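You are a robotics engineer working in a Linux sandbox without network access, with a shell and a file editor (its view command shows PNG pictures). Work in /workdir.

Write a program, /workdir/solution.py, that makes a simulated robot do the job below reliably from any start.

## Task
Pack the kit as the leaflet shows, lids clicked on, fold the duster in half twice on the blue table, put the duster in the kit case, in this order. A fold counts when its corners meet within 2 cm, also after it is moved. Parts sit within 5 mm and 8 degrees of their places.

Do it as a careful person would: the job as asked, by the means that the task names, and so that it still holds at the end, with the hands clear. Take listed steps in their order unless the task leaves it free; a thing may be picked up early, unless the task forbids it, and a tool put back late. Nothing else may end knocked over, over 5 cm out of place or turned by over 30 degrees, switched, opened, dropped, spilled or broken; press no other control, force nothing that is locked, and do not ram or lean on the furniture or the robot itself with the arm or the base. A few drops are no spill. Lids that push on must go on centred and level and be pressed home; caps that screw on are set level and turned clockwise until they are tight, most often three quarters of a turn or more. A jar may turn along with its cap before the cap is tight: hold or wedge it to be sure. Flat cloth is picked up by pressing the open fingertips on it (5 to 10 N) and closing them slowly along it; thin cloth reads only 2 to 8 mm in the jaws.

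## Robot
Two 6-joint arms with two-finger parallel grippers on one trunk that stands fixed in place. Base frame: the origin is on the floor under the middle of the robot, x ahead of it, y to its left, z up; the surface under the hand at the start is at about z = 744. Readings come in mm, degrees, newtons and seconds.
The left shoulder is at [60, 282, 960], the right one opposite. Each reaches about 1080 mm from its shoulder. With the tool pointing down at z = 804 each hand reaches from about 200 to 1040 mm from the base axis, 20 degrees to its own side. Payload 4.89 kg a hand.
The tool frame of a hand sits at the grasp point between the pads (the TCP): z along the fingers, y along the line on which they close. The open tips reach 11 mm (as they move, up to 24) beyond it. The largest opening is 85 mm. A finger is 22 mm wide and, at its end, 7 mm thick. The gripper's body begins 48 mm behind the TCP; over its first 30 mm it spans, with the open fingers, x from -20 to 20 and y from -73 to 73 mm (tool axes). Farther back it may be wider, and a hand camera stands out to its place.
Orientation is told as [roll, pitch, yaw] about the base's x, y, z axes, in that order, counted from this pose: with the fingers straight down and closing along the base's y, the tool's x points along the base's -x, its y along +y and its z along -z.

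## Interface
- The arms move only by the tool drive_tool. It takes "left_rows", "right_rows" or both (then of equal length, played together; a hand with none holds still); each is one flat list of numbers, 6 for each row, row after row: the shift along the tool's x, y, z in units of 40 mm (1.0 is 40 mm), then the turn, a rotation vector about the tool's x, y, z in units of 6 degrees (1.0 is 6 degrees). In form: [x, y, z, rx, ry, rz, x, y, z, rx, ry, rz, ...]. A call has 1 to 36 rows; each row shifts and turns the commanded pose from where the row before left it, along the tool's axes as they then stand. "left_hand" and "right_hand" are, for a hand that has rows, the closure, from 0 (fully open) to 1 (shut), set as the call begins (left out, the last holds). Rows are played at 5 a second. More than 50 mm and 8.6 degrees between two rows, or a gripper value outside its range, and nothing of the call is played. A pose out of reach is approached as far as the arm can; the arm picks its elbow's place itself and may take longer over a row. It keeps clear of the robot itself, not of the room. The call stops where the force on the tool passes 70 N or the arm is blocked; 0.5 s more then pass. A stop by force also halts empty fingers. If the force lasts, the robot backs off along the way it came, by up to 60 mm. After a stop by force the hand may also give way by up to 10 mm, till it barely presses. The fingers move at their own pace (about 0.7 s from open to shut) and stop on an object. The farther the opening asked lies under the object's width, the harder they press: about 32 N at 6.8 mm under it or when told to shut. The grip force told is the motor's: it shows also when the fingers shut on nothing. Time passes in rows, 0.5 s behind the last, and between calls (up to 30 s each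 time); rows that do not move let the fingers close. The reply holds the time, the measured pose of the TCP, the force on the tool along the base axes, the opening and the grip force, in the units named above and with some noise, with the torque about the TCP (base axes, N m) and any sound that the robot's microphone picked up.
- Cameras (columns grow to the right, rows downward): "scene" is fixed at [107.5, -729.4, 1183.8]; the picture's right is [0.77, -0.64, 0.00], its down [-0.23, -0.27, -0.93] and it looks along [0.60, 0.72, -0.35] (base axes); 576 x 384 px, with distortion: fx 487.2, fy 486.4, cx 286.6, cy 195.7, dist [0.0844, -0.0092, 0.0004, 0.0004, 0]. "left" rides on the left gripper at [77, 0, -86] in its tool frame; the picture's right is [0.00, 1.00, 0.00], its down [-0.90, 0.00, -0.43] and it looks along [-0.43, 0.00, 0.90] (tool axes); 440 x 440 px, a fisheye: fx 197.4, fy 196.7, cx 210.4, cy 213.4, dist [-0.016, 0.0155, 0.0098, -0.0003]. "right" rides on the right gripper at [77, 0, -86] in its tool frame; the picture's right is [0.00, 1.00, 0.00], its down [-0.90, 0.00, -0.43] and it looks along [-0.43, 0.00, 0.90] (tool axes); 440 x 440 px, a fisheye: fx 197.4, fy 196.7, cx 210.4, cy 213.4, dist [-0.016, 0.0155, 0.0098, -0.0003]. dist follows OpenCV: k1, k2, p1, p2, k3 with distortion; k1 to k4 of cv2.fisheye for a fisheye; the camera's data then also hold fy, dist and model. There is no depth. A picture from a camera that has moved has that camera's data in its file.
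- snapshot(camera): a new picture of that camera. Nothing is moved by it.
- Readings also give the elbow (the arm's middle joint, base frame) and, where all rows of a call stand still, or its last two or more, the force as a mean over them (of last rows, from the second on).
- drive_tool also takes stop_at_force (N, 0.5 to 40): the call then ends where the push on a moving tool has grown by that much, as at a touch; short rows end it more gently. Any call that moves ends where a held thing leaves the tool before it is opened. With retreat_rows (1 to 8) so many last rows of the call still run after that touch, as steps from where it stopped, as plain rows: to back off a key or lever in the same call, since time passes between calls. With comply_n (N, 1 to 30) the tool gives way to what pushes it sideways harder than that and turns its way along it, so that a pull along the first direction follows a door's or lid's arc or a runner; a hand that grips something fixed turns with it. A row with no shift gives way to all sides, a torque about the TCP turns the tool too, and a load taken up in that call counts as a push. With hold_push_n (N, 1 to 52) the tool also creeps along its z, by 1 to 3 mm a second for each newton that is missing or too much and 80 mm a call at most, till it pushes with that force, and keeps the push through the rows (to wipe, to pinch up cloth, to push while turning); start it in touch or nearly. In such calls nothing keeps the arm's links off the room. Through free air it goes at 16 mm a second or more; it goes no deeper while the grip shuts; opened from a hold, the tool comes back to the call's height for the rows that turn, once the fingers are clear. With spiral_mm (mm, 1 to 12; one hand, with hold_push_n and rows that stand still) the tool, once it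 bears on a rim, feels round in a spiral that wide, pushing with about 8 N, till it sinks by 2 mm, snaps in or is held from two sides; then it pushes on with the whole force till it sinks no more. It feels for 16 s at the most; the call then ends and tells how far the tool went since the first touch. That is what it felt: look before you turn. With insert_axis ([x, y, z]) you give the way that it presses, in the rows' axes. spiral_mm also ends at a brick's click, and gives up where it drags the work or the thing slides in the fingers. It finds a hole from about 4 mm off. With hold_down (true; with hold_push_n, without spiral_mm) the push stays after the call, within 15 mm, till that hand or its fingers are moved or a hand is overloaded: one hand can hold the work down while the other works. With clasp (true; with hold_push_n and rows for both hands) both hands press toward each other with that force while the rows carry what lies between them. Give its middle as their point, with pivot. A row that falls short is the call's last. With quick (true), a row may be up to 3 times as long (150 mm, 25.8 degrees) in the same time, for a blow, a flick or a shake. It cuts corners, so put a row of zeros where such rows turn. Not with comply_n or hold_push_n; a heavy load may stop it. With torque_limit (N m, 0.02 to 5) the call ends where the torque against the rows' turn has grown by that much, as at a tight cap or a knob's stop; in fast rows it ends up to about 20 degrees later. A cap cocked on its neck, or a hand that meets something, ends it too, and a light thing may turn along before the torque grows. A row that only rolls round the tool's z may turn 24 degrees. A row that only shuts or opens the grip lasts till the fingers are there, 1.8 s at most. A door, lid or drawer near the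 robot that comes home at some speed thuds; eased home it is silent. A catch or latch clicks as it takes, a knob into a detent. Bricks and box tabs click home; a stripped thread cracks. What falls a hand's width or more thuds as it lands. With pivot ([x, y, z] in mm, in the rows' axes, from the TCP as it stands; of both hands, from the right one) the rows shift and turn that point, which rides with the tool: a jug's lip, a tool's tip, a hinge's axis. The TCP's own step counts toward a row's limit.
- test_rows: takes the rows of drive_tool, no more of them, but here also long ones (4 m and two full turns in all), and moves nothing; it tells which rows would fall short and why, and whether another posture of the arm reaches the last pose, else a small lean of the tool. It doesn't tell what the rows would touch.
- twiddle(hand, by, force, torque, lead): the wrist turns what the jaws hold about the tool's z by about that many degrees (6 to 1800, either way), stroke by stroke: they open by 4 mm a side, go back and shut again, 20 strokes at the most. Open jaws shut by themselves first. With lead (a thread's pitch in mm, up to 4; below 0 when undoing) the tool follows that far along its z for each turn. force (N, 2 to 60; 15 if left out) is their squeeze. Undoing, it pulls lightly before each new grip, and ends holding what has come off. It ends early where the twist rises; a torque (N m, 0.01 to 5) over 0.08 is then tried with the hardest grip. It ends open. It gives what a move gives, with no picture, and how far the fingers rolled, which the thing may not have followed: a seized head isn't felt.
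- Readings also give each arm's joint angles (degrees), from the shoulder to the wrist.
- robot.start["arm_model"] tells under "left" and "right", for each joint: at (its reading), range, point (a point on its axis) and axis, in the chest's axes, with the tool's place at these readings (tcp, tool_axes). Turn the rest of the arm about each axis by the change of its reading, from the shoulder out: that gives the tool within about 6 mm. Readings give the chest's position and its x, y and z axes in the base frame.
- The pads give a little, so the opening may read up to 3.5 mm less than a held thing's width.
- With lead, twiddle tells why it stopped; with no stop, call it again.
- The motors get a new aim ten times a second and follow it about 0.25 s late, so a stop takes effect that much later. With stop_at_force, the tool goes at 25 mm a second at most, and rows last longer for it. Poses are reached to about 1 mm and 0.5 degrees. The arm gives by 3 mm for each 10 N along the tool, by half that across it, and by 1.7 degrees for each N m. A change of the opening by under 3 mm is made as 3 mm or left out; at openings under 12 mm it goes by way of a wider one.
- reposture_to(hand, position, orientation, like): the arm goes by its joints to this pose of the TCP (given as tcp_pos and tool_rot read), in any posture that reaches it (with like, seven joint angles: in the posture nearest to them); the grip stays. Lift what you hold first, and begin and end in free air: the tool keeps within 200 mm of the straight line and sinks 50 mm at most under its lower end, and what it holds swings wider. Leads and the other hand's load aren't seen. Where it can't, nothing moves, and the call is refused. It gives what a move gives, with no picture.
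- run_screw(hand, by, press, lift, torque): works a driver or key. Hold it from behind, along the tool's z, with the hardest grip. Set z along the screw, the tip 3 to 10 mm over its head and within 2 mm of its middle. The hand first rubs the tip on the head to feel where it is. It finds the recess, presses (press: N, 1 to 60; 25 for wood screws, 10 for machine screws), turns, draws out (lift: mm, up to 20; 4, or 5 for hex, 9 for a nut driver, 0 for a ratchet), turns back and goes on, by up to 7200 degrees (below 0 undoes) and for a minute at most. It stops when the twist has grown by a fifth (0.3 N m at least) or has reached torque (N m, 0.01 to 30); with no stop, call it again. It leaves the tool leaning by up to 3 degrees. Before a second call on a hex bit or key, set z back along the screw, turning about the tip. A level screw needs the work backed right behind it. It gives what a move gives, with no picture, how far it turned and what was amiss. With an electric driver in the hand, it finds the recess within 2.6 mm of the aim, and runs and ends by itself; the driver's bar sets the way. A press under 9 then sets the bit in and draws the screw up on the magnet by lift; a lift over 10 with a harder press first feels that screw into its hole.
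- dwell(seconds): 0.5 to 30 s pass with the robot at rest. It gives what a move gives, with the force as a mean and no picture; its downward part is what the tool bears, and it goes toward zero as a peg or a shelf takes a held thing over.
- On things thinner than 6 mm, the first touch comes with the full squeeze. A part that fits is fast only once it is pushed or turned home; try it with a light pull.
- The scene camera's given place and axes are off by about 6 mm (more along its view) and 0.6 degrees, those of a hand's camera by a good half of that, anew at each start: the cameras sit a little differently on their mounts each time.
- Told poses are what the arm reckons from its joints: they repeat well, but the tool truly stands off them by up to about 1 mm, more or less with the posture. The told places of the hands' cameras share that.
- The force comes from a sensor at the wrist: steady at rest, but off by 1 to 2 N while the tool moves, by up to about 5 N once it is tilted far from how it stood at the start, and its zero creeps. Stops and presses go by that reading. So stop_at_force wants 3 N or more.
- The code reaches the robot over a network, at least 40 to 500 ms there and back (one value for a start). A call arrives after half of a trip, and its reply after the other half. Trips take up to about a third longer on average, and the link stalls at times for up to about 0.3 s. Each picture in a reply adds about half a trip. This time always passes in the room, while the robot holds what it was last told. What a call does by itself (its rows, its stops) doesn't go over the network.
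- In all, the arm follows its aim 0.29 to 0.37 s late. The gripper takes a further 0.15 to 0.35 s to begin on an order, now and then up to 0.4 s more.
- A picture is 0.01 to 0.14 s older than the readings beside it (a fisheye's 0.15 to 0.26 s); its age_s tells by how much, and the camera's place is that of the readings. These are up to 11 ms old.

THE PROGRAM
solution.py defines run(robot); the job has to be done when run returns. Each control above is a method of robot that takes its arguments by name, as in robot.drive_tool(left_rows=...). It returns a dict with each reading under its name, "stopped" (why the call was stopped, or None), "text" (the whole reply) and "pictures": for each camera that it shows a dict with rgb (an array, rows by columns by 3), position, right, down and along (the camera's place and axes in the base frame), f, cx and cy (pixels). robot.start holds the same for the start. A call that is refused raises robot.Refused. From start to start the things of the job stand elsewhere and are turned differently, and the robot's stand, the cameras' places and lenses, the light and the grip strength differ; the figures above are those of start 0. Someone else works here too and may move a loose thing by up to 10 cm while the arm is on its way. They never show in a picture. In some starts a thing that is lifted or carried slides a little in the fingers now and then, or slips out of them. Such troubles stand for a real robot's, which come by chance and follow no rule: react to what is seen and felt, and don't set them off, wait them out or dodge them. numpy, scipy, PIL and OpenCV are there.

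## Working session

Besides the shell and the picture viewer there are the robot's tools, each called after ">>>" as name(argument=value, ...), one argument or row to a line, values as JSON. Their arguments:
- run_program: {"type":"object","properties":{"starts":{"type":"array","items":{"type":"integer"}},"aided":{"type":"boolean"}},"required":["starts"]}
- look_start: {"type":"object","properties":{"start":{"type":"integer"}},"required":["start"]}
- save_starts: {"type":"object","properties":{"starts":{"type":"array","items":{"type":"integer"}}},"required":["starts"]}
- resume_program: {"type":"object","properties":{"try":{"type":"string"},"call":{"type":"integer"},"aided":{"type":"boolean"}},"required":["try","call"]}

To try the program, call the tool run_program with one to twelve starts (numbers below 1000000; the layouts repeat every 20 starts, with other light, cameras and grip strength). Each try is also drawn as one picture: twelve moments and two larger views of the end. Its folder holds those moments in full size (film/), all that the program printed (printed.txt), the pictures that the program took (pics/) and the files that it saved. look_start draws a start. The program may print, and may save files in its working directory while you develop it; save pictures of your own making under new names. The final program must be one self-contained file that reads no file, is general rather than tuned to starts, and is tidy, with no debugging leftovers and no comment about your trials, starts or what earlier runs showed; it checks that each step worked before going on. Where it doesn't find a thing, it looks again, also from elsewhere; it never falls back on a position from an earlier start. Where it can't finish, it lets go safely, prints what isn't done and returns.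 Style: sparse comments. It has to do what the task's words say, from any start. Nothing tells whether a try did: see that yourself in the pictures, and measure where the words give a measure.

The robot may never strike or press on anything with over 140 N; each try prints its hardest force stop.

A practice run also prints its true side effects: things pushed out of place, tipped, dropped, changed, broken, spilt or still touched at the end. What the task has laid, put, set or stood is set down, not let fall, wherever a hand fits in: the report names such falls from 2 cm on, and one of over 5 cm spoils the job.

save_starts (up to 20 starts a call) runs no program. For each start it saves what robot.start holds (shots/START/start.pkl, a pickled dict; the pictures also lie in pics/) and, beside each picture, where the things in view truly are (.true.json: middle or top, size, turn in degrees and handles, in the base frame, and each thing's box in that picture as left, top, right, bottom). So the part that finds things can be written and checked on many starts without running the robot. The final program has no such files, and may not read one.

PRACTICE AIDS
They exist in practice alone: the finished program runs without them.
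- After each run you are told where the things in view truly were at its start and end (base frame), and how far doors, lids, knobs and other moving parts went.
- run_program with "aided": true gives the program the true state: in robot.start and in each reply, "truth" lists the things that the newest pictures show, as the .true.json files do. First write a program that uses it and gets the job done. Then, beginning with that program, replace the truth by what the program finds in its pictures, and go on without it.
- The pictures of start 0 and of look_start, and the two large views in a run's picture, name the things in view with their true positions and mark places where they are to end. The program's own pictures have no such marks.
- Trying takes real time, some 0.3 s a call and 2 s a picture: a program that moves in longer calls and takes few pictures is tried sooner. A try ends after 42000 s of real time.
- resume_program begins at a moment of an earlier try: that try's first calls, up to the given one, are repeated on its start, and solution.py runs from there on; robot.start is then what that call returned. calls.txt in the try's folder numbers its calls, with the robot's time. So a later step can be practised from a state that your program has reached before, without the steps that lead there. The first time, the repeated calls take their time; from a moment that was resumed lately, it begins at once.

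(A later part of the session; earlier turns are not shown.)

```bash
cd /workdir; sed -n 1,330p dev/src/6_cloth.py
```

```text
PLEAT, CREASE, RIDGE = 42, 38, 34  # openings that gather the cloth: to spread it, to fold it, where it is raised
OVERHANG = 33  # of the folded duster's corner over the table's edge, where a finger gets under it
STEPS = 24
Sheet = namedtuple("Sheet", "outline middle area")  # the outline runs anticlockwise, a point every 2 mm


def sheet_from(contour):
    closed = np.vstack([contour, contour[:1]])
    arc = vec(0, np.cumsum(norm(np.diff(closed, axis=0))))
    outline = np.stack([np.interp(np.arange(0, arc[-1], 2), arc, column) for column in closed.T], 1)
    moments, area = cv2.moments(outline.astype(np.float32)), cv2.contourArea(outline.astype(np.float32), True)
    return Sheet(outline[::1 if area > 0 else -1], vec(moments["m10"], moments["m01"]) / moments["m00"], abs(area))


def corner_angles(outline, reach):
    ahead, behind = (np.roll(outline, k * reach // 2, 0) - outline for k in (-1, 1))
    return (bearing(behind) - bearing(ahead)) % 360


def squareness(outline):
    """How much each point of an outline looks like one of the cloth's own corners, from 0 to 1."""
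    return np.mean([ramp(abs(corner_angles(outline, reach) - 90 - 120 / reach), 12 + 240 / reach, 4)
                    for reach in (12, 20, 32, 50, 80)], 0)


def straight_sides(outline, away):
    """Stretches of an outline that may be edges of the cloth: (merit, first, last), the best one first.

    Those that face the robot count less, as the cloth cannot be drawn over the table's edge by them."""
    count, corners, sides = len(outline), squareness(outline), []
    peaks = (corners == ndimage.maximum_filter1d(corners, 15, mode="wrap")) & (corners > 0.1)
    ends = np.flatnonzero(peaks | (np.arange(count) % 6 == 0))
    for first, last in itertools.permutations(ends, 2):
        chord, steps = outline[last] - outline[first], (last - first) % count
        if 135 < norm(chord) < 330 and steps < 0.7 * norm(chord):
            inset = (outline[(first + np.arange(steps)) % count] - outline[first]) @ left_of(unit(chord))
            merit = corners[first] + corners[last] + norm(chord) / 200 - abs(inset).mean() / 12 + inset.min() / 25
            sides.append((merit - 0.6 * (left_of(unit(chord)) @ away > 0.42), first, last))
    return sorted(sides, reverse=True)


def four_sides(outline):
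    """Lines through an outline's four sides: the corners where they meet and the share of each that is there."""
    box = cv2.boxPoints(cv2.minAreaRect(outline.astype(np.float32))).astype(float)
    box = box[np.argsort(bearing(box - box.mean(0)))]
    normals, offsets, shares = [], [], []
    for a, b in zip(box, np.roll(box, -1, 0)):
        along, inset = (outline - a) @ unit(b - a), (outline - a) @ left_of(unit(b - a))
        near = (inset < 35) & (along > 10) & (along < norm(b - a) - 10)
        terms = np.stack([1 - along / norm(b - a), along / norm(b - a)], 1)[near]
        lines = grid((-6, -6), (24, 24), 1).reshape(-1, 2)
        line = lines[np.exp(-((lines @ terms.T - inset[near]) / 3) ** 2).sum(1).argmax()]
        on = abs(terms @ line - inset[near]) < 4
        line = np.linalg.lstsq(terms[on], inset[near][on])[0]
        a, b = np.array([a, b]) + line[:, None] * left_of(unit(b - a))
        normals.append(left_of(unit(b - a)))
        offsets.append(normals[-1] @ a)
        shares.append(2 * on.sum() / (norm(b - a) - 20))
    corners = [np.linalg.solve([normals[i - 1], normals[i]], [offsets[i - 1], offsets[i]]) for i in range(4)]
    return np.array(corners), vec(shares)


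def side_lengths(corners):
    return norm(np.roll(corners, -1, 0) - corners)


def crease(tips, first):
    """The line that mirrors the side from tips[first] on, and the one opposite, onto themselves: point and direction."""
    a, b, c, d = np.roll(tips - tips.mean(0), -first, 0) @ (1, 1j)
    return tips.mean(0), toward(np.angle(a * b + c * d, deg=True) / 2)


def splay_for(span):
    """How far two hands with their fingertips this far apart have to lean away from each other."""
    return max(215 - span, 0) / 9.3


def level_reach(hand, pose):
    """The pose, pitched as far as the arm needs it to while both fingertips stay level; None if too far."""
    for pitch in sorted(range(-28, 29, 4), key=abs):
        pitched = pose + vec(0, 0, 0, 0, pitch * toward(pose[3]))
        if norm(pitched[4:]) < 31 and stretch_of(hand, pitched) < FULL_STRETCH - 2:
            return pitched if abs(pose[3] - heading(hand, pose)) < 160 else None
    return None


def under(hand, xy, z, ahead, width, tilt=40.0, roll=0.0):
    """The pose whose lower fingertip is at this place, with the fingers leaning ahead."""
    cos, sin = toward(tilt)
    tip = vec(xy, z) + vec(sin * ahead, -cos) * tip_gain(width) + vec(cos * ahead, sin) * width / 2
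    pose = vec(tip, wrap(bearing(ahead) - 90 * SIDE[hand], heading(hand, xy)), tilt * ahead)
    return pose_of(tip, frame(pose)[1] @ spin(0, -roll, 0), pose[3])


class Folder:
    """Spreads the duster, folds it and lays it in the case."""

    def __init__(self, room):
        self.room, self.rig = room, room.rig
        self.middle = room.cells[room.yellow].mean(0) if room.yellow.any() else room.on_table(300, 0)
        room.yellow[:] = False
        self.things = room.obstacles() + UP * room.z
        self.across = bearing(left_of(room.inward))
        self.held_line = self.length = self.loose_end = None
        self.areas, self.smoothed = [], False
        side, kit = -SIDE[room.packer], self.things[room.gap_to_case(self.things) == 0]
        clear = side * room.table_coordinates(kit)[:, 1] + np.where(kit[:, 2] < room.z + 70, 180, 250)
        self.lane = side * max(clear.max(), side * room.table_coordinates(vec(room.front[0] + 200, 0))[1])
        depth, sideways = room.table_coordinates(self.things).T
        self.margin = np.clip(min(380 - distance(room.packer, room.on_table(0, self.lane)) / 2,
                                  depth[abs(sideways - self.lane) < 170].min(initial=room.depth) - 420), 0, 50)

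    def place(self, depth, sideways=0.0):
        return self.room.on_table(self.margin + depth, self.lane + sideways)

    def holds(self, hand):
        return 0.6 < self.rig.width(hand) < 16

    def gap_to_things(self, hand, pose):
        balls = arm_balls(hand, pose)
        return (cdist(balls[:, :3], self.things).min(1) - balls[:, 3]).min()

    def aside(self, hand, xy):
        """A waiting pose that leaves the other hand room to work here."""
        y = SIDE[hand] * np.clip(SIDE[hand] * xy[1] + 440, 100, 800)
        return vec(max(xy[0] - 130, 380), y, self.room.z + 220, 0, 0, 0)

    def trace_cloth(self, view):
        room = self.room
        points = at_height(grid(self.middle - 285, self.middle + 285, 1.5), room.z + 2)
        inside = room.gap_to_case(points) == 0
        points[..., 2] += inside * (TRAY_FLOOR + 3)
        row = (room.gap_to_case(points) < 15) & (abs(room.case_coordinates(points)[..., 1] / room.size - ROW) < 45)
        seen = view.sees(points)
        depth = room.table_coordinates(points)[..., 0]
        free = seen & (depth > -60) & ~(row & (view.colour("brown", points) > 0.3))
        yellow = largest(ndimage.binary_opening((view.colour("yellow", points) > 0.35) & free & (depth > 2), iterations=2))
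        if yellow.sum() < 2000:
            return None, False
        blue = pixels(cv2.GaussianBlur(view.blue, (0, 0), 0.6), view.project(points))
        around, beyond = ndimage.binary_dilation(yellow, iterations=12) & ~yellow, free & (depth <= 2)
        cloth = free & ~beyond & (2 * blue < np.median(blue[yellow]) + np.quantile(blue[around], 0.6))
        if beyond.any():
            cloth |= beyond & (2 * blue < np.median(blue[yellow]) + np.quantile(blue[beyond], 0.3))
        cloth = ndimage.binary_propagation(yellow & cloth, mask=ndimage.binary_opening(cloth))
        border = max(cv2.findContours(cloth.astype(np.uint8), cv2.RETR_EXTERNAL, cv2.CHAIN_APPROX_NONE)[0], key=len)[:, 0]
        contour = ndimage.gaussian_filter1d(points[border[:, 1], border[:, 0], :2], 0.9, axis=0, mode="wrap")
        return sheet_from(contour), not (cloth & ~ndimage.binary_erosion(seen, iterations=2)).any()

    def look(self, height):
        """The duster's outline from above."""
        room, rig, sheet = self.room, self.rig, None
        for attempt in range(4):
            options = []
            for hand, turn in itertools.product(HANDS, range(-140, 141, 20)):
                yaw = heading(hand, self.middle) + turn
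                pose = vec(self.middle + 55 * toward(yaw), room.z + height + 40 * attempt, yaw, 0, 0)
                options.append((max(stretch_of(hand, pose), FULL_STRETCH) + 40 * (hand != room.packer)
                                + 99 * (elbow_room(hand, pose) < 0) + abs(yaw - rig.pose(hand)[3]) / 20, hand, pose))
            _, hand, pose = min(options, key=lambda o: o[0])
            rig.travel({hand: pose, OTHER[hand]: self.aside(OTHER[hand], pose)}, grip=85, rest=1)
            view = rig.view(hand)
            sheet, whole = self.trace_cloth(view)
            dbg_sheet(self, view, sheet, whole)  #D
            if sheet:
                self.middle = sheet.middle
            else:
                yellow = largest(mean_seen(mosaic(room.overview(attempt), "yellow", at_height(room.cells, room.z))) > 0.4)
                self.middle = room.cells[yellow].mean(0) if yellow.any() else self.middle
            if whole:
                break
        if not sheet:
            raise Trouble("the duster is not in view")
        return sheet

    def curls(self, corners):
        """How far each corner falls short of its place and how high it stands, from a picture from either side."""
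        room, rig, juts = self.room, self.rig, []
        out, left = unit(corners - self.middle), left_of(room.inward)
        rig.travel({hand: vec(self.middle + 58 * room.inward + 135 * SIDE[hand] * left, room.z + 150,
                              bearing(room.inward), -20 * SIDE[hand] * left) for hand in HANDS}, rest=1)
        for hand in HANDS:
            sheet, _ = self.trace_cloth(rig.view(hand))
            tag("second", middle=self.middle); dbg("whole", _)  #D
            if not sheet:
                raise Trouble("the duster is not in view")
            juts.append((sheet.outline @ out.T).max(0) - (four_sides(sheet.outline)[0] @ out.T).max(0))
        near, far = np.where(out @ left > 0, juts, juts[::-1])
        return -near, 1.5 * (far - near) + 2

    def moved(self, poses, xy, height, turn=0.0, tilt=0.0, wider=0.0):
        """The poses of the hands, moved as one; tilt points the fingers away from the robot."""
        middle = np.mean([p[:2] for p in poses.values()], 0)
        swing = spin(-tilt * left_of(self.room.inward), 0) @ spin(0, 0, turn)
        arms = {hand: spin(0, 0, turn)[:2, :2] @ (p[:2] - middle) for hand, p in poses.items()}
        return {hand: pose_of(vec(xy + arms[hand] + unit(arms[hand]) * wider / 2, self.room.z + height),
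                              swing @ frame(p)[1], p[3] + turn) for hand, p in poses.items()}

    def go(self, stations, **options):
        return self.rig.move({hand: [s[hand] for s in stations] for hand in stations[0]}, **options)

    def carry(self, stations, **options):
        touched = self.go(stations, **options)
        if not all(self.holds(hand) for hand in stations[0]):
            raise Trouble("the duster slipped from the fingers")
        return touched

    def skew(self, poses):
        """The turn that brings the two hands side by side."""
        return wrap(self.across - bearing(poses["left"][:2] - poses["right"][:2]))

    def approach(self, poses):
        middle, turn = (poses["left"][:2] + poses["right"][:2]) / 2, self.skew(poses)
        wider = max(330 - 2 * norm(poses["left"][:2] - middle), 0)
        return [self.moved(poses, middle, 150 + 20 * t, turn * t, wider=wider * t) for t in (1, 0.67, 0.33, 0)]

    def two_hand_grip(self, left, right):
        """Poses for a pinch at both points, closing across the line between them; None if there are none."""
        line, best, most = wrap(bearing(left - right), self.across), None, 0
        if abs(line - self.across) > 115:
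            return None
        for more, flips in itertools.product((0, 6, 12), ((0, 0), (0, 180), (180, 0))):
            splay = (splay_for(norm(left - right)) + more) * toward(line)
            poses = {"left": level_reach("left", vec(left, self.room.z, line - 180 + flips[0], -splay)),
                     "right": level_reach("right", vec(right, self.room.z, line - flips[1], splay))}
            if any(p is None for p in poses.values()):
                continue
            for p in poses.values():
                p[:2] += 0.3 * p[4:]
            gap = min(gap_between_arms(poses), *[min(self.gap_to_things(*item), elbow_room(*item) + 15) for item in poses.items()])
            merit = min(gap, 30) + 20 - more - sum(flips) / 30
            if gap > 10 and merit > most and min(map(gap_between_arms, self.approach(poses))) > 5:
                best, most = poses, merit
        return best

    def touch(self, hand, pose):
        """Goes down to the pose; gives the one at which the fingertips just touch there."""
        rig = self.rig
        rig.move({hand: pose + vec(0, 0, 12, 0, 0, 0)}, step=25, rest=2)
        rig.shift([hand], -22 * UP, step=2, stop_at_force=3)
        return rig.pose(hand) + vec(0, 0, 0.3 * np.clip(rig.force(hand)[2], 0, 8), 0, 0, 0)

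    def press(self, poses, width, force):
        """Sets the fingertips on the cloth with this force; tells what the wrists then read."""
        rig, hands = self.rig, list(poses)
        rig.move({hand: p + vec(0, 0, 16 - tip_gain(width) + 0.2 * norm(p[4:]), 0, 0, 0) for hand, p in poses.items()},
                 step=25, rest=2)
        zero = {hand: np.clip(rig.force(hand)[2], -2, 2) for hand in hands}
        for hand in hands:
            rig.shift([hand], -45 * UP, step=2.5, stop_at_force=3)
        for _ in range(4):
            rig.stay(hands, 4, hold_push_n=force + max(zero.values()))
            if all(rig.force(hand)[2] - zero[hand] > force - 1.5 for hand in hands):
                break
        return force + max(zero.values())

    def pinch(self, poses, width, force=7, slowly=False):
        """Presses the open fingertips on the cloth and closes them along it."""
        rig, hands = self.rig, list(poses)
        push = self.press(poses, width, force)
        for opening in range(width - 5, 12, -6) if slowly else ():
            rig.stay(hands, 2, grip=opening, hold_push_n=push)
        rig.stay(hands, 5, grip=0, hold_push_n=push)
        rig.shift(hands, UP * 14, step=7)
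        if not all(self.holds(hand) for hand in hands):
            self.unpinch(poses, width + 6, force)
            raise Trouble("the fingers missed the duster")
        return {hand: rig.pose(hand) for hand in hands}

    def pinch_layers(self, poses):
        """Lifting the first fold's edge raises a ridge in both layers, so that the packing hand gets both."""
        room, rig, hand = self.room, self.rig, self.room.packer
        rig.move({h: pose + vec(0, 0, 50, 0, 0, 0) for h, pose in poses.items()})
        self.pinch({OTHER[hand]: poses[OTHER[hand]]}, CREASE, slowly=True)
        dbg("LIFT", 37)  #D
        rig.rise([OTHER[hand]], room.z + 37, step=8)
        rig.stay([hand], 1, grip=RIDGE)
        dbg_hang(self, "arch", 0)  #D
        self.pinch({hand: poses[hand]}, RIDGE, slowly=True)
        dbg_hang(self, "pinched", 0)  #D
        return {h: rig.pose(h) for h in HANDS}

    def unpinch(self, poses, width, force=4, onward=None):
        """Opens the fingers while they press on the cloth, which pulls the pinched pleat flat."""
        rig, hands = self.rig, list(poses)
        push = self.press(poses, 0, force)
        for opening in np.linspace(0, width, 4)[1:]:
            rig.stay(hands, 3, grip=opening, hold_push_n=push)
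        for stroke in () if onward is None else (-18, 52):
            rig.shift(hands, vec(stroke * onward, 0), step=6, hold_push_n=push)
        rig.shift(hands, 30 * UP, step=10)
        rig.rise(hands, self.room.z + 150)

    def release(self, hands, width=30):
        rig = self.rig
        rig.stay(hands, 3, grip=width)
        rig.move({hand: rig.pose(hand) - vec(rig.tool(hand)[1][:, 2] * 28, 0, 0, 0) for hand in hands}, step=10)
        rig.rise(hands, self.room.z + 150)

    def draw_out(self, sheet):
        """Hangs the duster from its likeliest corner and lays it out before the robot."""
        room, options = self.room, []
        corners = squareness(sheet.outline) + ramp(corner_angles(sheet.outline, 20), 170, 90) / 3
        if self.loose_end is not None:
            corners += norm(sheet.outline - self.loose_end) < 70
        self.loose_end = None
        for i in np.flatnonzero(corners == ndimage.maximum_filter1d(corners, 15, mode="wrap")):
            tip = sheet.outline[i]
            inward = unit(np.take(sheet.outline, range(i - 15, i + 16), 0, mode="wrap").mean(0) - tip)
            for hand, askew in itertools.product(HANDS, (0, 30, -30)):
                yaw = wrap(bearing(inward) + 90 + askew, heading(hand, tip), 180)
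                floor = np.interp(room.gap_to_case(tip + 35 * inward), (0, 30), (DECK * room.size, 0))
                pose = level_reach(hand, vec(tip + 35 * inward, room.z + floor, yaw, 0, 0))
                if pose is not None and room.table_coordinates(pose)[0] > 25:
                    options.append((corners[i] + (tip - sheet.middle)[1] / 500 - abs(askew) / 200 - norm(pose[4:]) / 150
                                    - distance(hand, tip) / 5000 + min(self.gap_to_things(hand, pose), 10) / 10, hand, pose))
        if not options:
            raise Trouble("the duster is out of reach")
        _, hand, pose = max(options, key=lambda o: o[0])
        dbg_plan("draw", {hand: pose})  #D
        self.rig.travel({hand: pose + vec(0, 0, 130, 0, 0, 0), OTHER[hand]: self.aside(OTHER[hand], min(
            pose[:2], self.place(135, -SIDE[hand] * 150), key=lambda p: p[1] * SIDE[hand]))}, grip=PLEAT)
        self.pinch({hand: pose}, PLEAT)
        outer = np.sign(left_of(toward(pose[3])) @ (pose[:2] - sheet.middle)) * SIDE[hand]
        yaw = wrap(self.across - 90 * outer, heading(hand, self.place(135)))
        yaw = np.clip(yaw, *(heading(hand, self.place(135)) + vec(-140, 140)))
        way = [{hand: vec(self.place(135, 45 + sideways * SIDE[hand]), room.z + height, yaw, 0, 0)}
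               for sideways, height in ((-190, 400), (-190, 370), (125, 55), (165, 18), (165, 0))]
        self.carry([{hand: pose + vec(0, 0, 200, 0, 0, 0)}, way[0]], step=30, rest=6)
        self.carry(way[1:4], step=22)
```

```bash
cd /workdir; sed -n 330,640p dev/src/6_cloth.py
```

```text
        self.carry(way[1:4], step=22)
        self.unpinch(way[4], PLEAT)
        self.middle, self.held_line = self.place(135, 45), None

    def spread(self, sheet):
        """Takes the likeliest edge in both hands, pulls it taut and lays the duster down behind it."""
        room, outline, tried = self.room, sheet.outline, []
        for merit, first, last in straight_sides(outline, room.inward):
            ends = outline[[first, last]]
            inward = left_of(unit(ends[1] - ends[0]))
            if len(tried) > 9:
                break
            if any(norm(ends - t).max() < 40 for t in tried):
                continue
            if self.held_line is not None and cdist(ends, self.held_line).min(1).max() < 45:
                continue
            tried.append(ends)
            points = []
            for along in (range(first + 8, first + 40), range(last - 8, last - 40, -1)):
                edge = np.take(outline, along, 0, mode="wrap")
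                depths = [cv2.pointPolygonTest(outline.astype(np.float32), p, True) for p in edge + (PLEAT + 12) * inward]
                points.append(edge[np.minimum(depths, 8).argmax()] + (PLEAT / 2 + 10) * inward)
            usable = norm(points[0] - points[1]) > 95 and room.table_coordinates(np.array(points))[:, 0].min() > 28
            poses = usable and (self.two_hand_grip(*points[::-1]) or self.two_hand_grip(*points))
            dbg("side", merit, ends.ravel(), bool(poses))  #D
            if poses:
                dbg_plan("spread", poses)  #D
                self.held_line = ends
                self.go(self.approach(poses), grip=PLEAT)
                self.lay_out(self.pinch(poses, PLEAT), toward(bearing(inward) + self.skew(poses)) @ room.inward > 0)
                return
        self.draw_out(sheet)

    def leaning(self, poses, xy, height, turn, lean):
        """The hands at a station, their fingers pointing back at the robot, more so where the arms need the room."""
        options = [self.moved(poses, xy, height, turn, -tilt) for tilt in range(lean, 41, 5)]
        return max(options, key=lambda option: min(0, *[elbow_room(*item) for item in option.items()]))

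    def shake(self):
        steps = np.diff(vec(0, [40, -40] * 4, 25, -15, np.zeros(4)))[:, None] * vec(self.room.inward, 0) / 40
        self.rig.play({hand: np.c_[steps @ self.rig.tool(hand)[1], 0 * steps] for hand in HANDS}, quick=True)

    def lay_out(self, poses, toward_robot):
        """Pulls the held edge taut and lays the duster down behind it, over the table's edge if that is the way."""
        middle, turn = (poses["left"][:2] + poses["right"][:2]) / 2, self.skew(poses)
        self.carry([self.moved(poses, middle + (self.place(190) - middle) * t, 80 + 250 * t ** 0.5, turn * t)
                    for t in np.linspace(0, 1, 6)], step=30)
        poses = {hand: vec(self.rig.pose(hand)[:3], wrap(self.across, poses[hand][3] + turn, 180), 0, 0) for hand in HANDS}
        span = norm(poses["left"][:2] - poses["right"][:2])
        if span < 252:
            self.carry([self.moved(poses, self.place(190), 330, wider=260 - span)], step=3, stop_at_force=3.5)
            span = norm(self.rig.pose("left")[:2] - self.rig.pose("right")[:2]) - 6
        for hand, pose in poses.items():
            outward = SIDE[hand] * toward(self.across)
            pose[:2], pose[4:] = outward * span / 2, -outward * splay_for(span)
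        self.carry([self.moved(poses, self.place(190), 360)])
        self.shake()
        dbg_hang(self, "span", span * (1 - 2 * toward_robot))  #D
        if toward_robot:
            end, way = 82, [self.moved(poses, self.place(depth), height)
                            for depth, height in ((370, 330), (370, 280), (305, 230), (105, 48), (82, 18))]
        else:
            end, way = 300, [self.leaning(poses, self.room.on_table(depth, self.lane), height, 0, 0)
                             for depth, height in ((-35, 350), (-35, 120), (50, 60), (self.margin + 285, 44),
                                                   (self.margin + 300, 18))]
        self.carry(way[:1], step=25, rest=4)
        self.carry(way[1:], step=20)
        onward = -1 if toward_robot else 1
        self.unpinch(self.moved(poses, self.place(end), 0), PLEAT, onward=onward * self.room.inward)
        self.held_line = np.linspace(self.place(end + 50 * onward, -170), self.place(end + 50 * onward, 170), 30)
        self.middle = self.place(190)

    def smooth(self, corners, flaps):
        """Opens curled corners with a rising stroke and presses them down."""
        room, rig = self.room, self.rig
        for corner, flap in zip(corners, flaps):
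            inward = unit(self.middle - corner)
            hand = min(HANDS, key=lambda h: abs(distance(h, corner) - 550))
            start = vec(corner + (2 * flap + 34) * inward, room.z, wrap(bearing(inward), heading(hand, corner), 180), 0, 0)
            rig.travel({hand: start + vec(0, 0, 150, 0, 0, 0), OTHER[hand]: self.aside(OTHER[hand], corner)}, grip=0)
            start = self.touch(hand, start)
            rig.move({hand: [vec(corner + inside * inward, start[2] + up, start[3:]) for inside, up in (
                (2 * flap + 34, 1), (flap + 32, 1), (flap + 5, 8), (0.6 * flap, 6), (0.3 * flap, 0))]}, step=4)
            rig.rise([hand], room.z + 150)

    def fold(self, poses, skew, end, layered=False):
        """Pinches the middle line so that the halves hang together, and draws them onto the table over its edge."""
        room = self.room
        if not poses:
            raise Trouble("the middle of the duster is out of reach")
        dbg_plan("fold", poses)  #D
        self.go(self.approach(poses), grip=CREASE)
        poses = self.pinch_layers(poses) if layered else self.pinch(poses, CREASE, 8, slowly=True)
        dbg("WIDTH", [self.rig.width(hand) for hand in HANDS])  #D
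        middle = (poses["left"][:2] + poses["right"][:2]) / 2
        hang, turn, ahead = self.length / 2 - 18, self.skew(poses) + skew, toward(bearing(room.inward) + skew)
        inmost = room.table_coordinates(end)[0] + norm(poses["left"][:2] - middle) * abs(toward(skew)[1])
        edge = end - ahead * inmost / toward(skew)[0]
        self.carry([self.moved(poses, middle, hang + 40)], step=20)
        self.carry([self.leaning(poses, middle + (edge - 30 * ahead - middle) * t, hang + 40, turn * t, int(20 * t))
                    for t in np.linspace(0.125, 1, 8)], step=25, rest=5)
        dbg_hang(self, "hang", hang)  #D
        self.carry([self.leaning(poses, base + along * ahead, height, turn, lean) for base, along, height, lean in (
            (edge, -30, hang - 40, 20), (edge, 20, hang - 45, 25), (edge, 70, 45, 35), (edge, 105, 28, 35),
            (end, -40, 18, 35), (end, -20, 14, 35))], step=12)
        self.release(HANDS, 20)
        self.middle, self.held_line = end - ahead * self.length / 4, None

    def middle_line(self, corners, side):
        """Where the fold that halves this side and the opposite one meets them."""
        mids = (corners + np.roll(corners, -1, 0))[[side, side + 2]] / 2
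        middle, along = crease(corners, side)
        return middle + ((mids - middle) @ along)[:, None] * along

    def fold_once(self, corners, curls):
        """Folds the way round that leaves curled corners inside, and else with the least turning."""
        self.length, out = side_lengths(corners).mean(), unit(corners - corners.mean(0))
        curled = np.maximum(curls - 7, 0) @ out

        def cost(line):
            left = unit(line[0] - line[1])
            return curled @ (2 * left_of(left) - SIDE[self.room.packer] * left) - 4 * left @ toward(self.across)

        lines = sorted((self.middle_line(corners, side)[::order] for side in (0, 1) for order in (1, -1)), key=cost)
        grips = (self.two_hand_grip(*(line + 14 * unit(line[::-1] - line))) for line in lines)
        self.fold(next(filter(None, grips), None), 0, self.place(190))

    def plan_overhang(self):
        """Where the packing hand has room at the table's edge: the place, the duster's skew and the hand's."""
        room, hand, options = self.room, self.room.packer, []
        for sideways, (skew, askew) in itertools.product(range(-60, 141, 20), ((28, 0), (10, 45))):
            corner = room.on_table(-OVERHANG, self.lane - SIDE[hand] * sideways)
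            ahead = toward(bearing(room.inward) - SIDE[hand] * (45 - skew + askew))
            spare = min(elbow_room(hand, pose) for pose in self.way_under(self.bite(corner, ahead, askew), ahead))
            crowded = max(340 - distance(OTHER[hand], corner), 0)
            options.append((min(spare, 12) - askew / 4 - abs(sideways) / 50 - crowded, corner, SIDE[hand] * skew, askew))
        return max(options, key=lambda o: o[0])[1:]

    def fold_twice(self, corners):
        """The packing hand takes the open edge, so that the four corners come to lie on its side."""
        room, side = self.room, SIDE[self.room.packer]
        near, far = sorted(self.middle_line(corners, side_lengths(corners)[:2].argmax()), key=lambda p: p @ room.inward)
        points = [near + 26 * unit(far - near), far + 14 * unit(near - far)]
        corner, skew, _ = self.plan_overhang()
        ahead = toward(bearing(room.inward) + skew)
        end = corner + ahead * (self.length / 2 + OVERHANG + 24) - side * left_of(ahead) * (self.length / 4 + 6)
        self.fold(self.two_hand_grip(*points[::side]), skew, end, layered=True)
        self.loose_end = corner + ahead * (OVERHANG + 24)

    def slide(self, corners, by):
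        """Pushes the folded duster by its far side toward the table's edge."""
        room, rig, hand = self.room, self.rig, self.room.packer
        a, b = max(zip(corners, np.roll(corners, -1, 0)), key=lambda ends: sum(ends) @ room.inward)
        way = left_of(unit(b - a))
        xy = (a + b) / 2 - 21 * way
        pose = vec(xy, room.z - tip_gain(85), wrap(bearing(way), heading(hand, xy), 180), 0, 0)
        rig.travel({hand: pose + vec(0, 0, 150, 0, 0, 0), OTHER[hand]: self.aside(OTHER[hand], xy)}, grip=85)
        rig.move({hand: self.touch(hand, pose) + vec(0, 0, 1, 0, 0, 0)})
        rig.shift([hand], vec(way * (16 - max(by, 14) / (way @ room.inward)), 0), step=4)
        rig.shift([hand], vec(-10 * way, 4))
        rig.rise([hand], room.z + 100)
        self.middle = corners.mean(0) + way * by / 2

    def bite(self, corner, ahead, askew):
        """Where the lower fingertip goes under the overhanging corner, clear of the table."""
        room = self.room
        tip = corner + 24 * ahead + SIDE[room.packer] * left_of(ahead) * askew / 4
        return tip - room.inward * max(room.table_coordinates(tip)[0] + 11 * abs(ahead @ left_of(room.inward)) + 5, 0)

    def way_under(self, tip, ahead):
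        return [under(self.room.packer, tip - back * ahead, self.room.z + height, ahead, 76)
                for back, height in ((40, 90), (40, -26), (12, -26), (0, 4))]

    def clasp(self, tip, ahead):
        """Takes the four corners by their faces; the lower finger stays where it is while the other one closes."""
        room, rig, hand = self.room, self.rig, self.room.packer
        way = self.way_under(tip, ahead)
        room.park(OTHER[hand])
        rig.move({hand: [way[0] + vec(60 * room.inward, 30, 0, 0, 0), way[0]]}, grip=76)
        rig.move({hand: way[1]}, step=15)
        rig.move({hand: way[2:]}, step=6)
        for width in (62, 49, 36, 24, 12, 0):
            rig.move({hand: under(hand, tip, room.z + 4, ahead, width)}, step=5, grip=width)
        rig.stay([hand], 1, grip=0)
        dbg("WIDTH", [rig.width(hand)]); dbg_hang(self, "clasped", 0)  #D
        if not self.holds(hand):
            raise Trouble("the fingers missed the duster")

    def way_into_tray(self, askew, hang):
        """Poses that lay the duster, held by a corner, square into the tray, and those that let go of it."""
        room, hand, options = self.room, self.room.packer, []
        tray, floor = room.in_case(TRAY), room.z + TRAY_FLOOR
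        for turn, tilt in itertools.product((45, 135, 225, 315), (30, 20, 10)):
            ahead = toward(room.case[2] + turn)
            xy = tray - (hang - 8 - self.length / 2.83) * ahead
            way = np.array([under(hand, xy + along * ahead, floor + height, ahead, width, tilt * share, askew / 1.5)
                            for along, height, width, share in (
                (hang + 5, hang + 5, 0, 0), (hang - 50, hang - 25, 0, 0.5), (50, 85, 0, 1), (15, 45, 0, 1), (4, 20, 0, 1),
                (4, 20, 14, 1), (4, 20, 28, 1), (4, 20, 40, 1), (-38, 75 - tilt, 40, 1))])
            way[:, 3] = wrap(way[:, 3], way[4, 3])
            options.append((min(self.gap_to_things(hand, way[4] + vec(0, 0, 15, 0, 0, 0)), 15) + tilt / 3
                            + min(min(elbow_room(hand, p), FULL_STRETCH - stretch_of(hand, p), 0,
                                      150 - abs(p[3] - heading(hand, p))) for p in way), way))
        return max(options, key=lambda o: o[0])[1]

    def stow(self, corners):
        """Carries the folded duster by its four corners, so that these stay together, and lays it in the tray."""
        room, rig, hand = self.room, self.rig, self.room.packer
        corner, askew = self.open_corner(corners), self.plan_overhang()[2]
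        ahead = toward(bearing(corners.mean(0) - corner) - SIDE[hand] * askew)
        tip, hang = self.bite(corner, ahead, askew), self.length / 1.414 - 20
        dbg_plan("stow", {hand: vec(tip, 0, bearing(ahead) + 90)})  #D
        self.clasp(tip, ahead)
        way = self.way_into_tray(askew, hang)
        top = hang + room.z + (PARTS["cap"].seat + CAP.height) * room.size + 25
        self.carry([{hand: under(hand, tip + along * unit(corners.mean(0) - corner), z, ahead, 0, tilt, askew * share)}
                    for along, z, tilt, share in ((8, room.z + 50, 32, 0), (30, room.z + 130, 10, 0.3),
                                                  (90, room.z + 210, 0, 0.6), (160, top, 0, 0.67))], step=20)
        dbg_hang(self, "up", hang)  #D
        self.carry([{hand: vec(way[0, :2], top, way[0, 3:])}], step=25, turn=6, rest=4)
        self.carry([{hand: pose} for pose in way[:5]], step=12)
        dbg_hang(self, "laid", hang)  #D
        for pose, width in zip(way[5:], (14, 28, 40, 40)):
            rig.move({hand: pose}, step=6, grip=width)
        rig.rise([hand], room.z + 170)
        room.check_case()
        self.middle, self.loose_end = room.in_case(TRAY), way[4, :2]

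    def open_corner(self, corners):
        return corners[(corners @ (SIDE[self.room.packer] * left_of(self.room.inward) - self.room.inward)).argmax()]

    def shape(self, sheet, folds, leeway=0):
        """The duster's corners if it has the shape that so many folds give, else None."""
        corners, shares = four_sides(sheet.outline)
        lengths = side_lengths(corners)
        dbg("SHAPE", folds, lengths, shares, cdist(corners, sheet.outline).min(1), np.sort(cv2.minAreaRect(sheet.outline.astype(np.float32))[1]), self.length)  #D
        if folds == 0:
            diagonals = norm(corners[:2] - corners[2:])
            fits = lengths.min() > 235 and np.ptp(lengths) < 12 and np.ptp(diagonals) < 18 and shares.min() > 0.7
        else:
            wanted = self.length * vec(1, 1, 3 - folds, 3 - folds) / 2
            excess = np.sort(cv2.minAreaRect(sheet.outline.astype(np.float32))[1]) - wanted[1:3]
            errors = np.sort(lengths) - wanted
            fits = abs(errors).max() < 22 and shares.min() > 0.6 and max(excess.sum(), np.ptp(errors) + 3.5) < leeway
        return corners if fits else None

    def put_down(self):
        """Lowers whatever the hands hold onto the table and lets go."""
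        hands = [hand for hand in HANDS if self.holds(hand)]
        if len(hands) == 1:
            self.rig.rise([OTHER[hands[0]]], self.room.z + 200)
            self.rig.move({OTHER[hands[0]]: self.aside(OTHER[hands[0]], self.place(200))})
        if hands:
            self.rig.rise(hands, self.room.z + 330, step=30)
            poses = {hand: self.rig.pose(hand) for hand in hands}
            self.go([self.moved(poses, self.place(200), height) for height in (400, 35)], step=30)
            self.middle, self.areas = self.place(200), []
        self.rig.stay(HANDS, 3, grip=50)
        self.rig.rise(HANDS, self.room.z + 150)

    def flatten(self, sheet, leeway):
        """Gives the duster's corners and their curls if it lies flat; else takes one step toward that."""
        corners = self.shape(sheet, 0)
        if corners is not None:
            short, raised = self.curls(corners)
            dbg_flat(self, corners, raised, short)  #D
            curls = np.maximum(short, raised)
            tucked_under = (short > 20) & (raised < 12)
            if curls.max() > 8 and not tucked_under.any() and not self.smoothed:
                self.smoothed = True
                return self.smooth(corners[curls > 8], np.clip(short[curls > 8], 13, 40))
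            if short.max() < 10 + leeway:
                return corners, curls
        stuck = not self.areas or len(self.areas) > 2 and max(self.areas[-2:] + [sheet.area]) < 52000
        self.areas, self.smoothed = [0] if stuck else self.areas + [sheet.area], False
        return self.draw_out(sheet) if stuck else self.spread(sheet)

    def finish(self):
        """Looks before each step, and begins anew where the duster is not as the last step should have left it."""
        room, folds, leeway, upset = self.room, 0, 0, False
        for step in range(STEPS):
            try:
                if upset:
                    self.put_down()
                sheet, upset = self.look(180 if folds else 240), False
                corners = self.shape(sheet, folds, leeway + step / 15) if folds else None
                if folds == 2 and not INJECT.setdefault("again", 0): dbg("TROUBLE", "duster", "GOOD" if corners is not None else "BAD"); corners, INJECT["again"] = None, 1  #D
                if corners is None:
                    folds = 0
                    flat = self.flatten(sheet, step / 6)
                    if flat:
                        self.fold_once(*flat)
                        folds, leeway, self.areas = 1, 22, []
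                elif folds == 1:
                    self.fold_twice(corners)
                    folds, leeway = 2, 16.5
                    room.check_case()
                elif room.gap_to_case(sheet.outline).max() < 8:
                    return
                elif room.table_coordinates(self.open_corner(corners))[0] > 7 - OVERHANG:
                    self.slide(corners, room.table_coordinates(self.open_corner(corners))[0] + OVERHANG)
                    leeway = 26
                else:
                    self.stow(corners)
                    leeway = 19
            except FAULTS:
                import traceback; dbg("TROUBLE", "duster", traceback.format_exc().strip().split("\n")[-1].split("Trouble: ")[-1]); dbg("  " + traceback.format_exc().replace("\n", " "))  #D
                upset = True
        raise Trouble("the duster is not folded and in the case")
```

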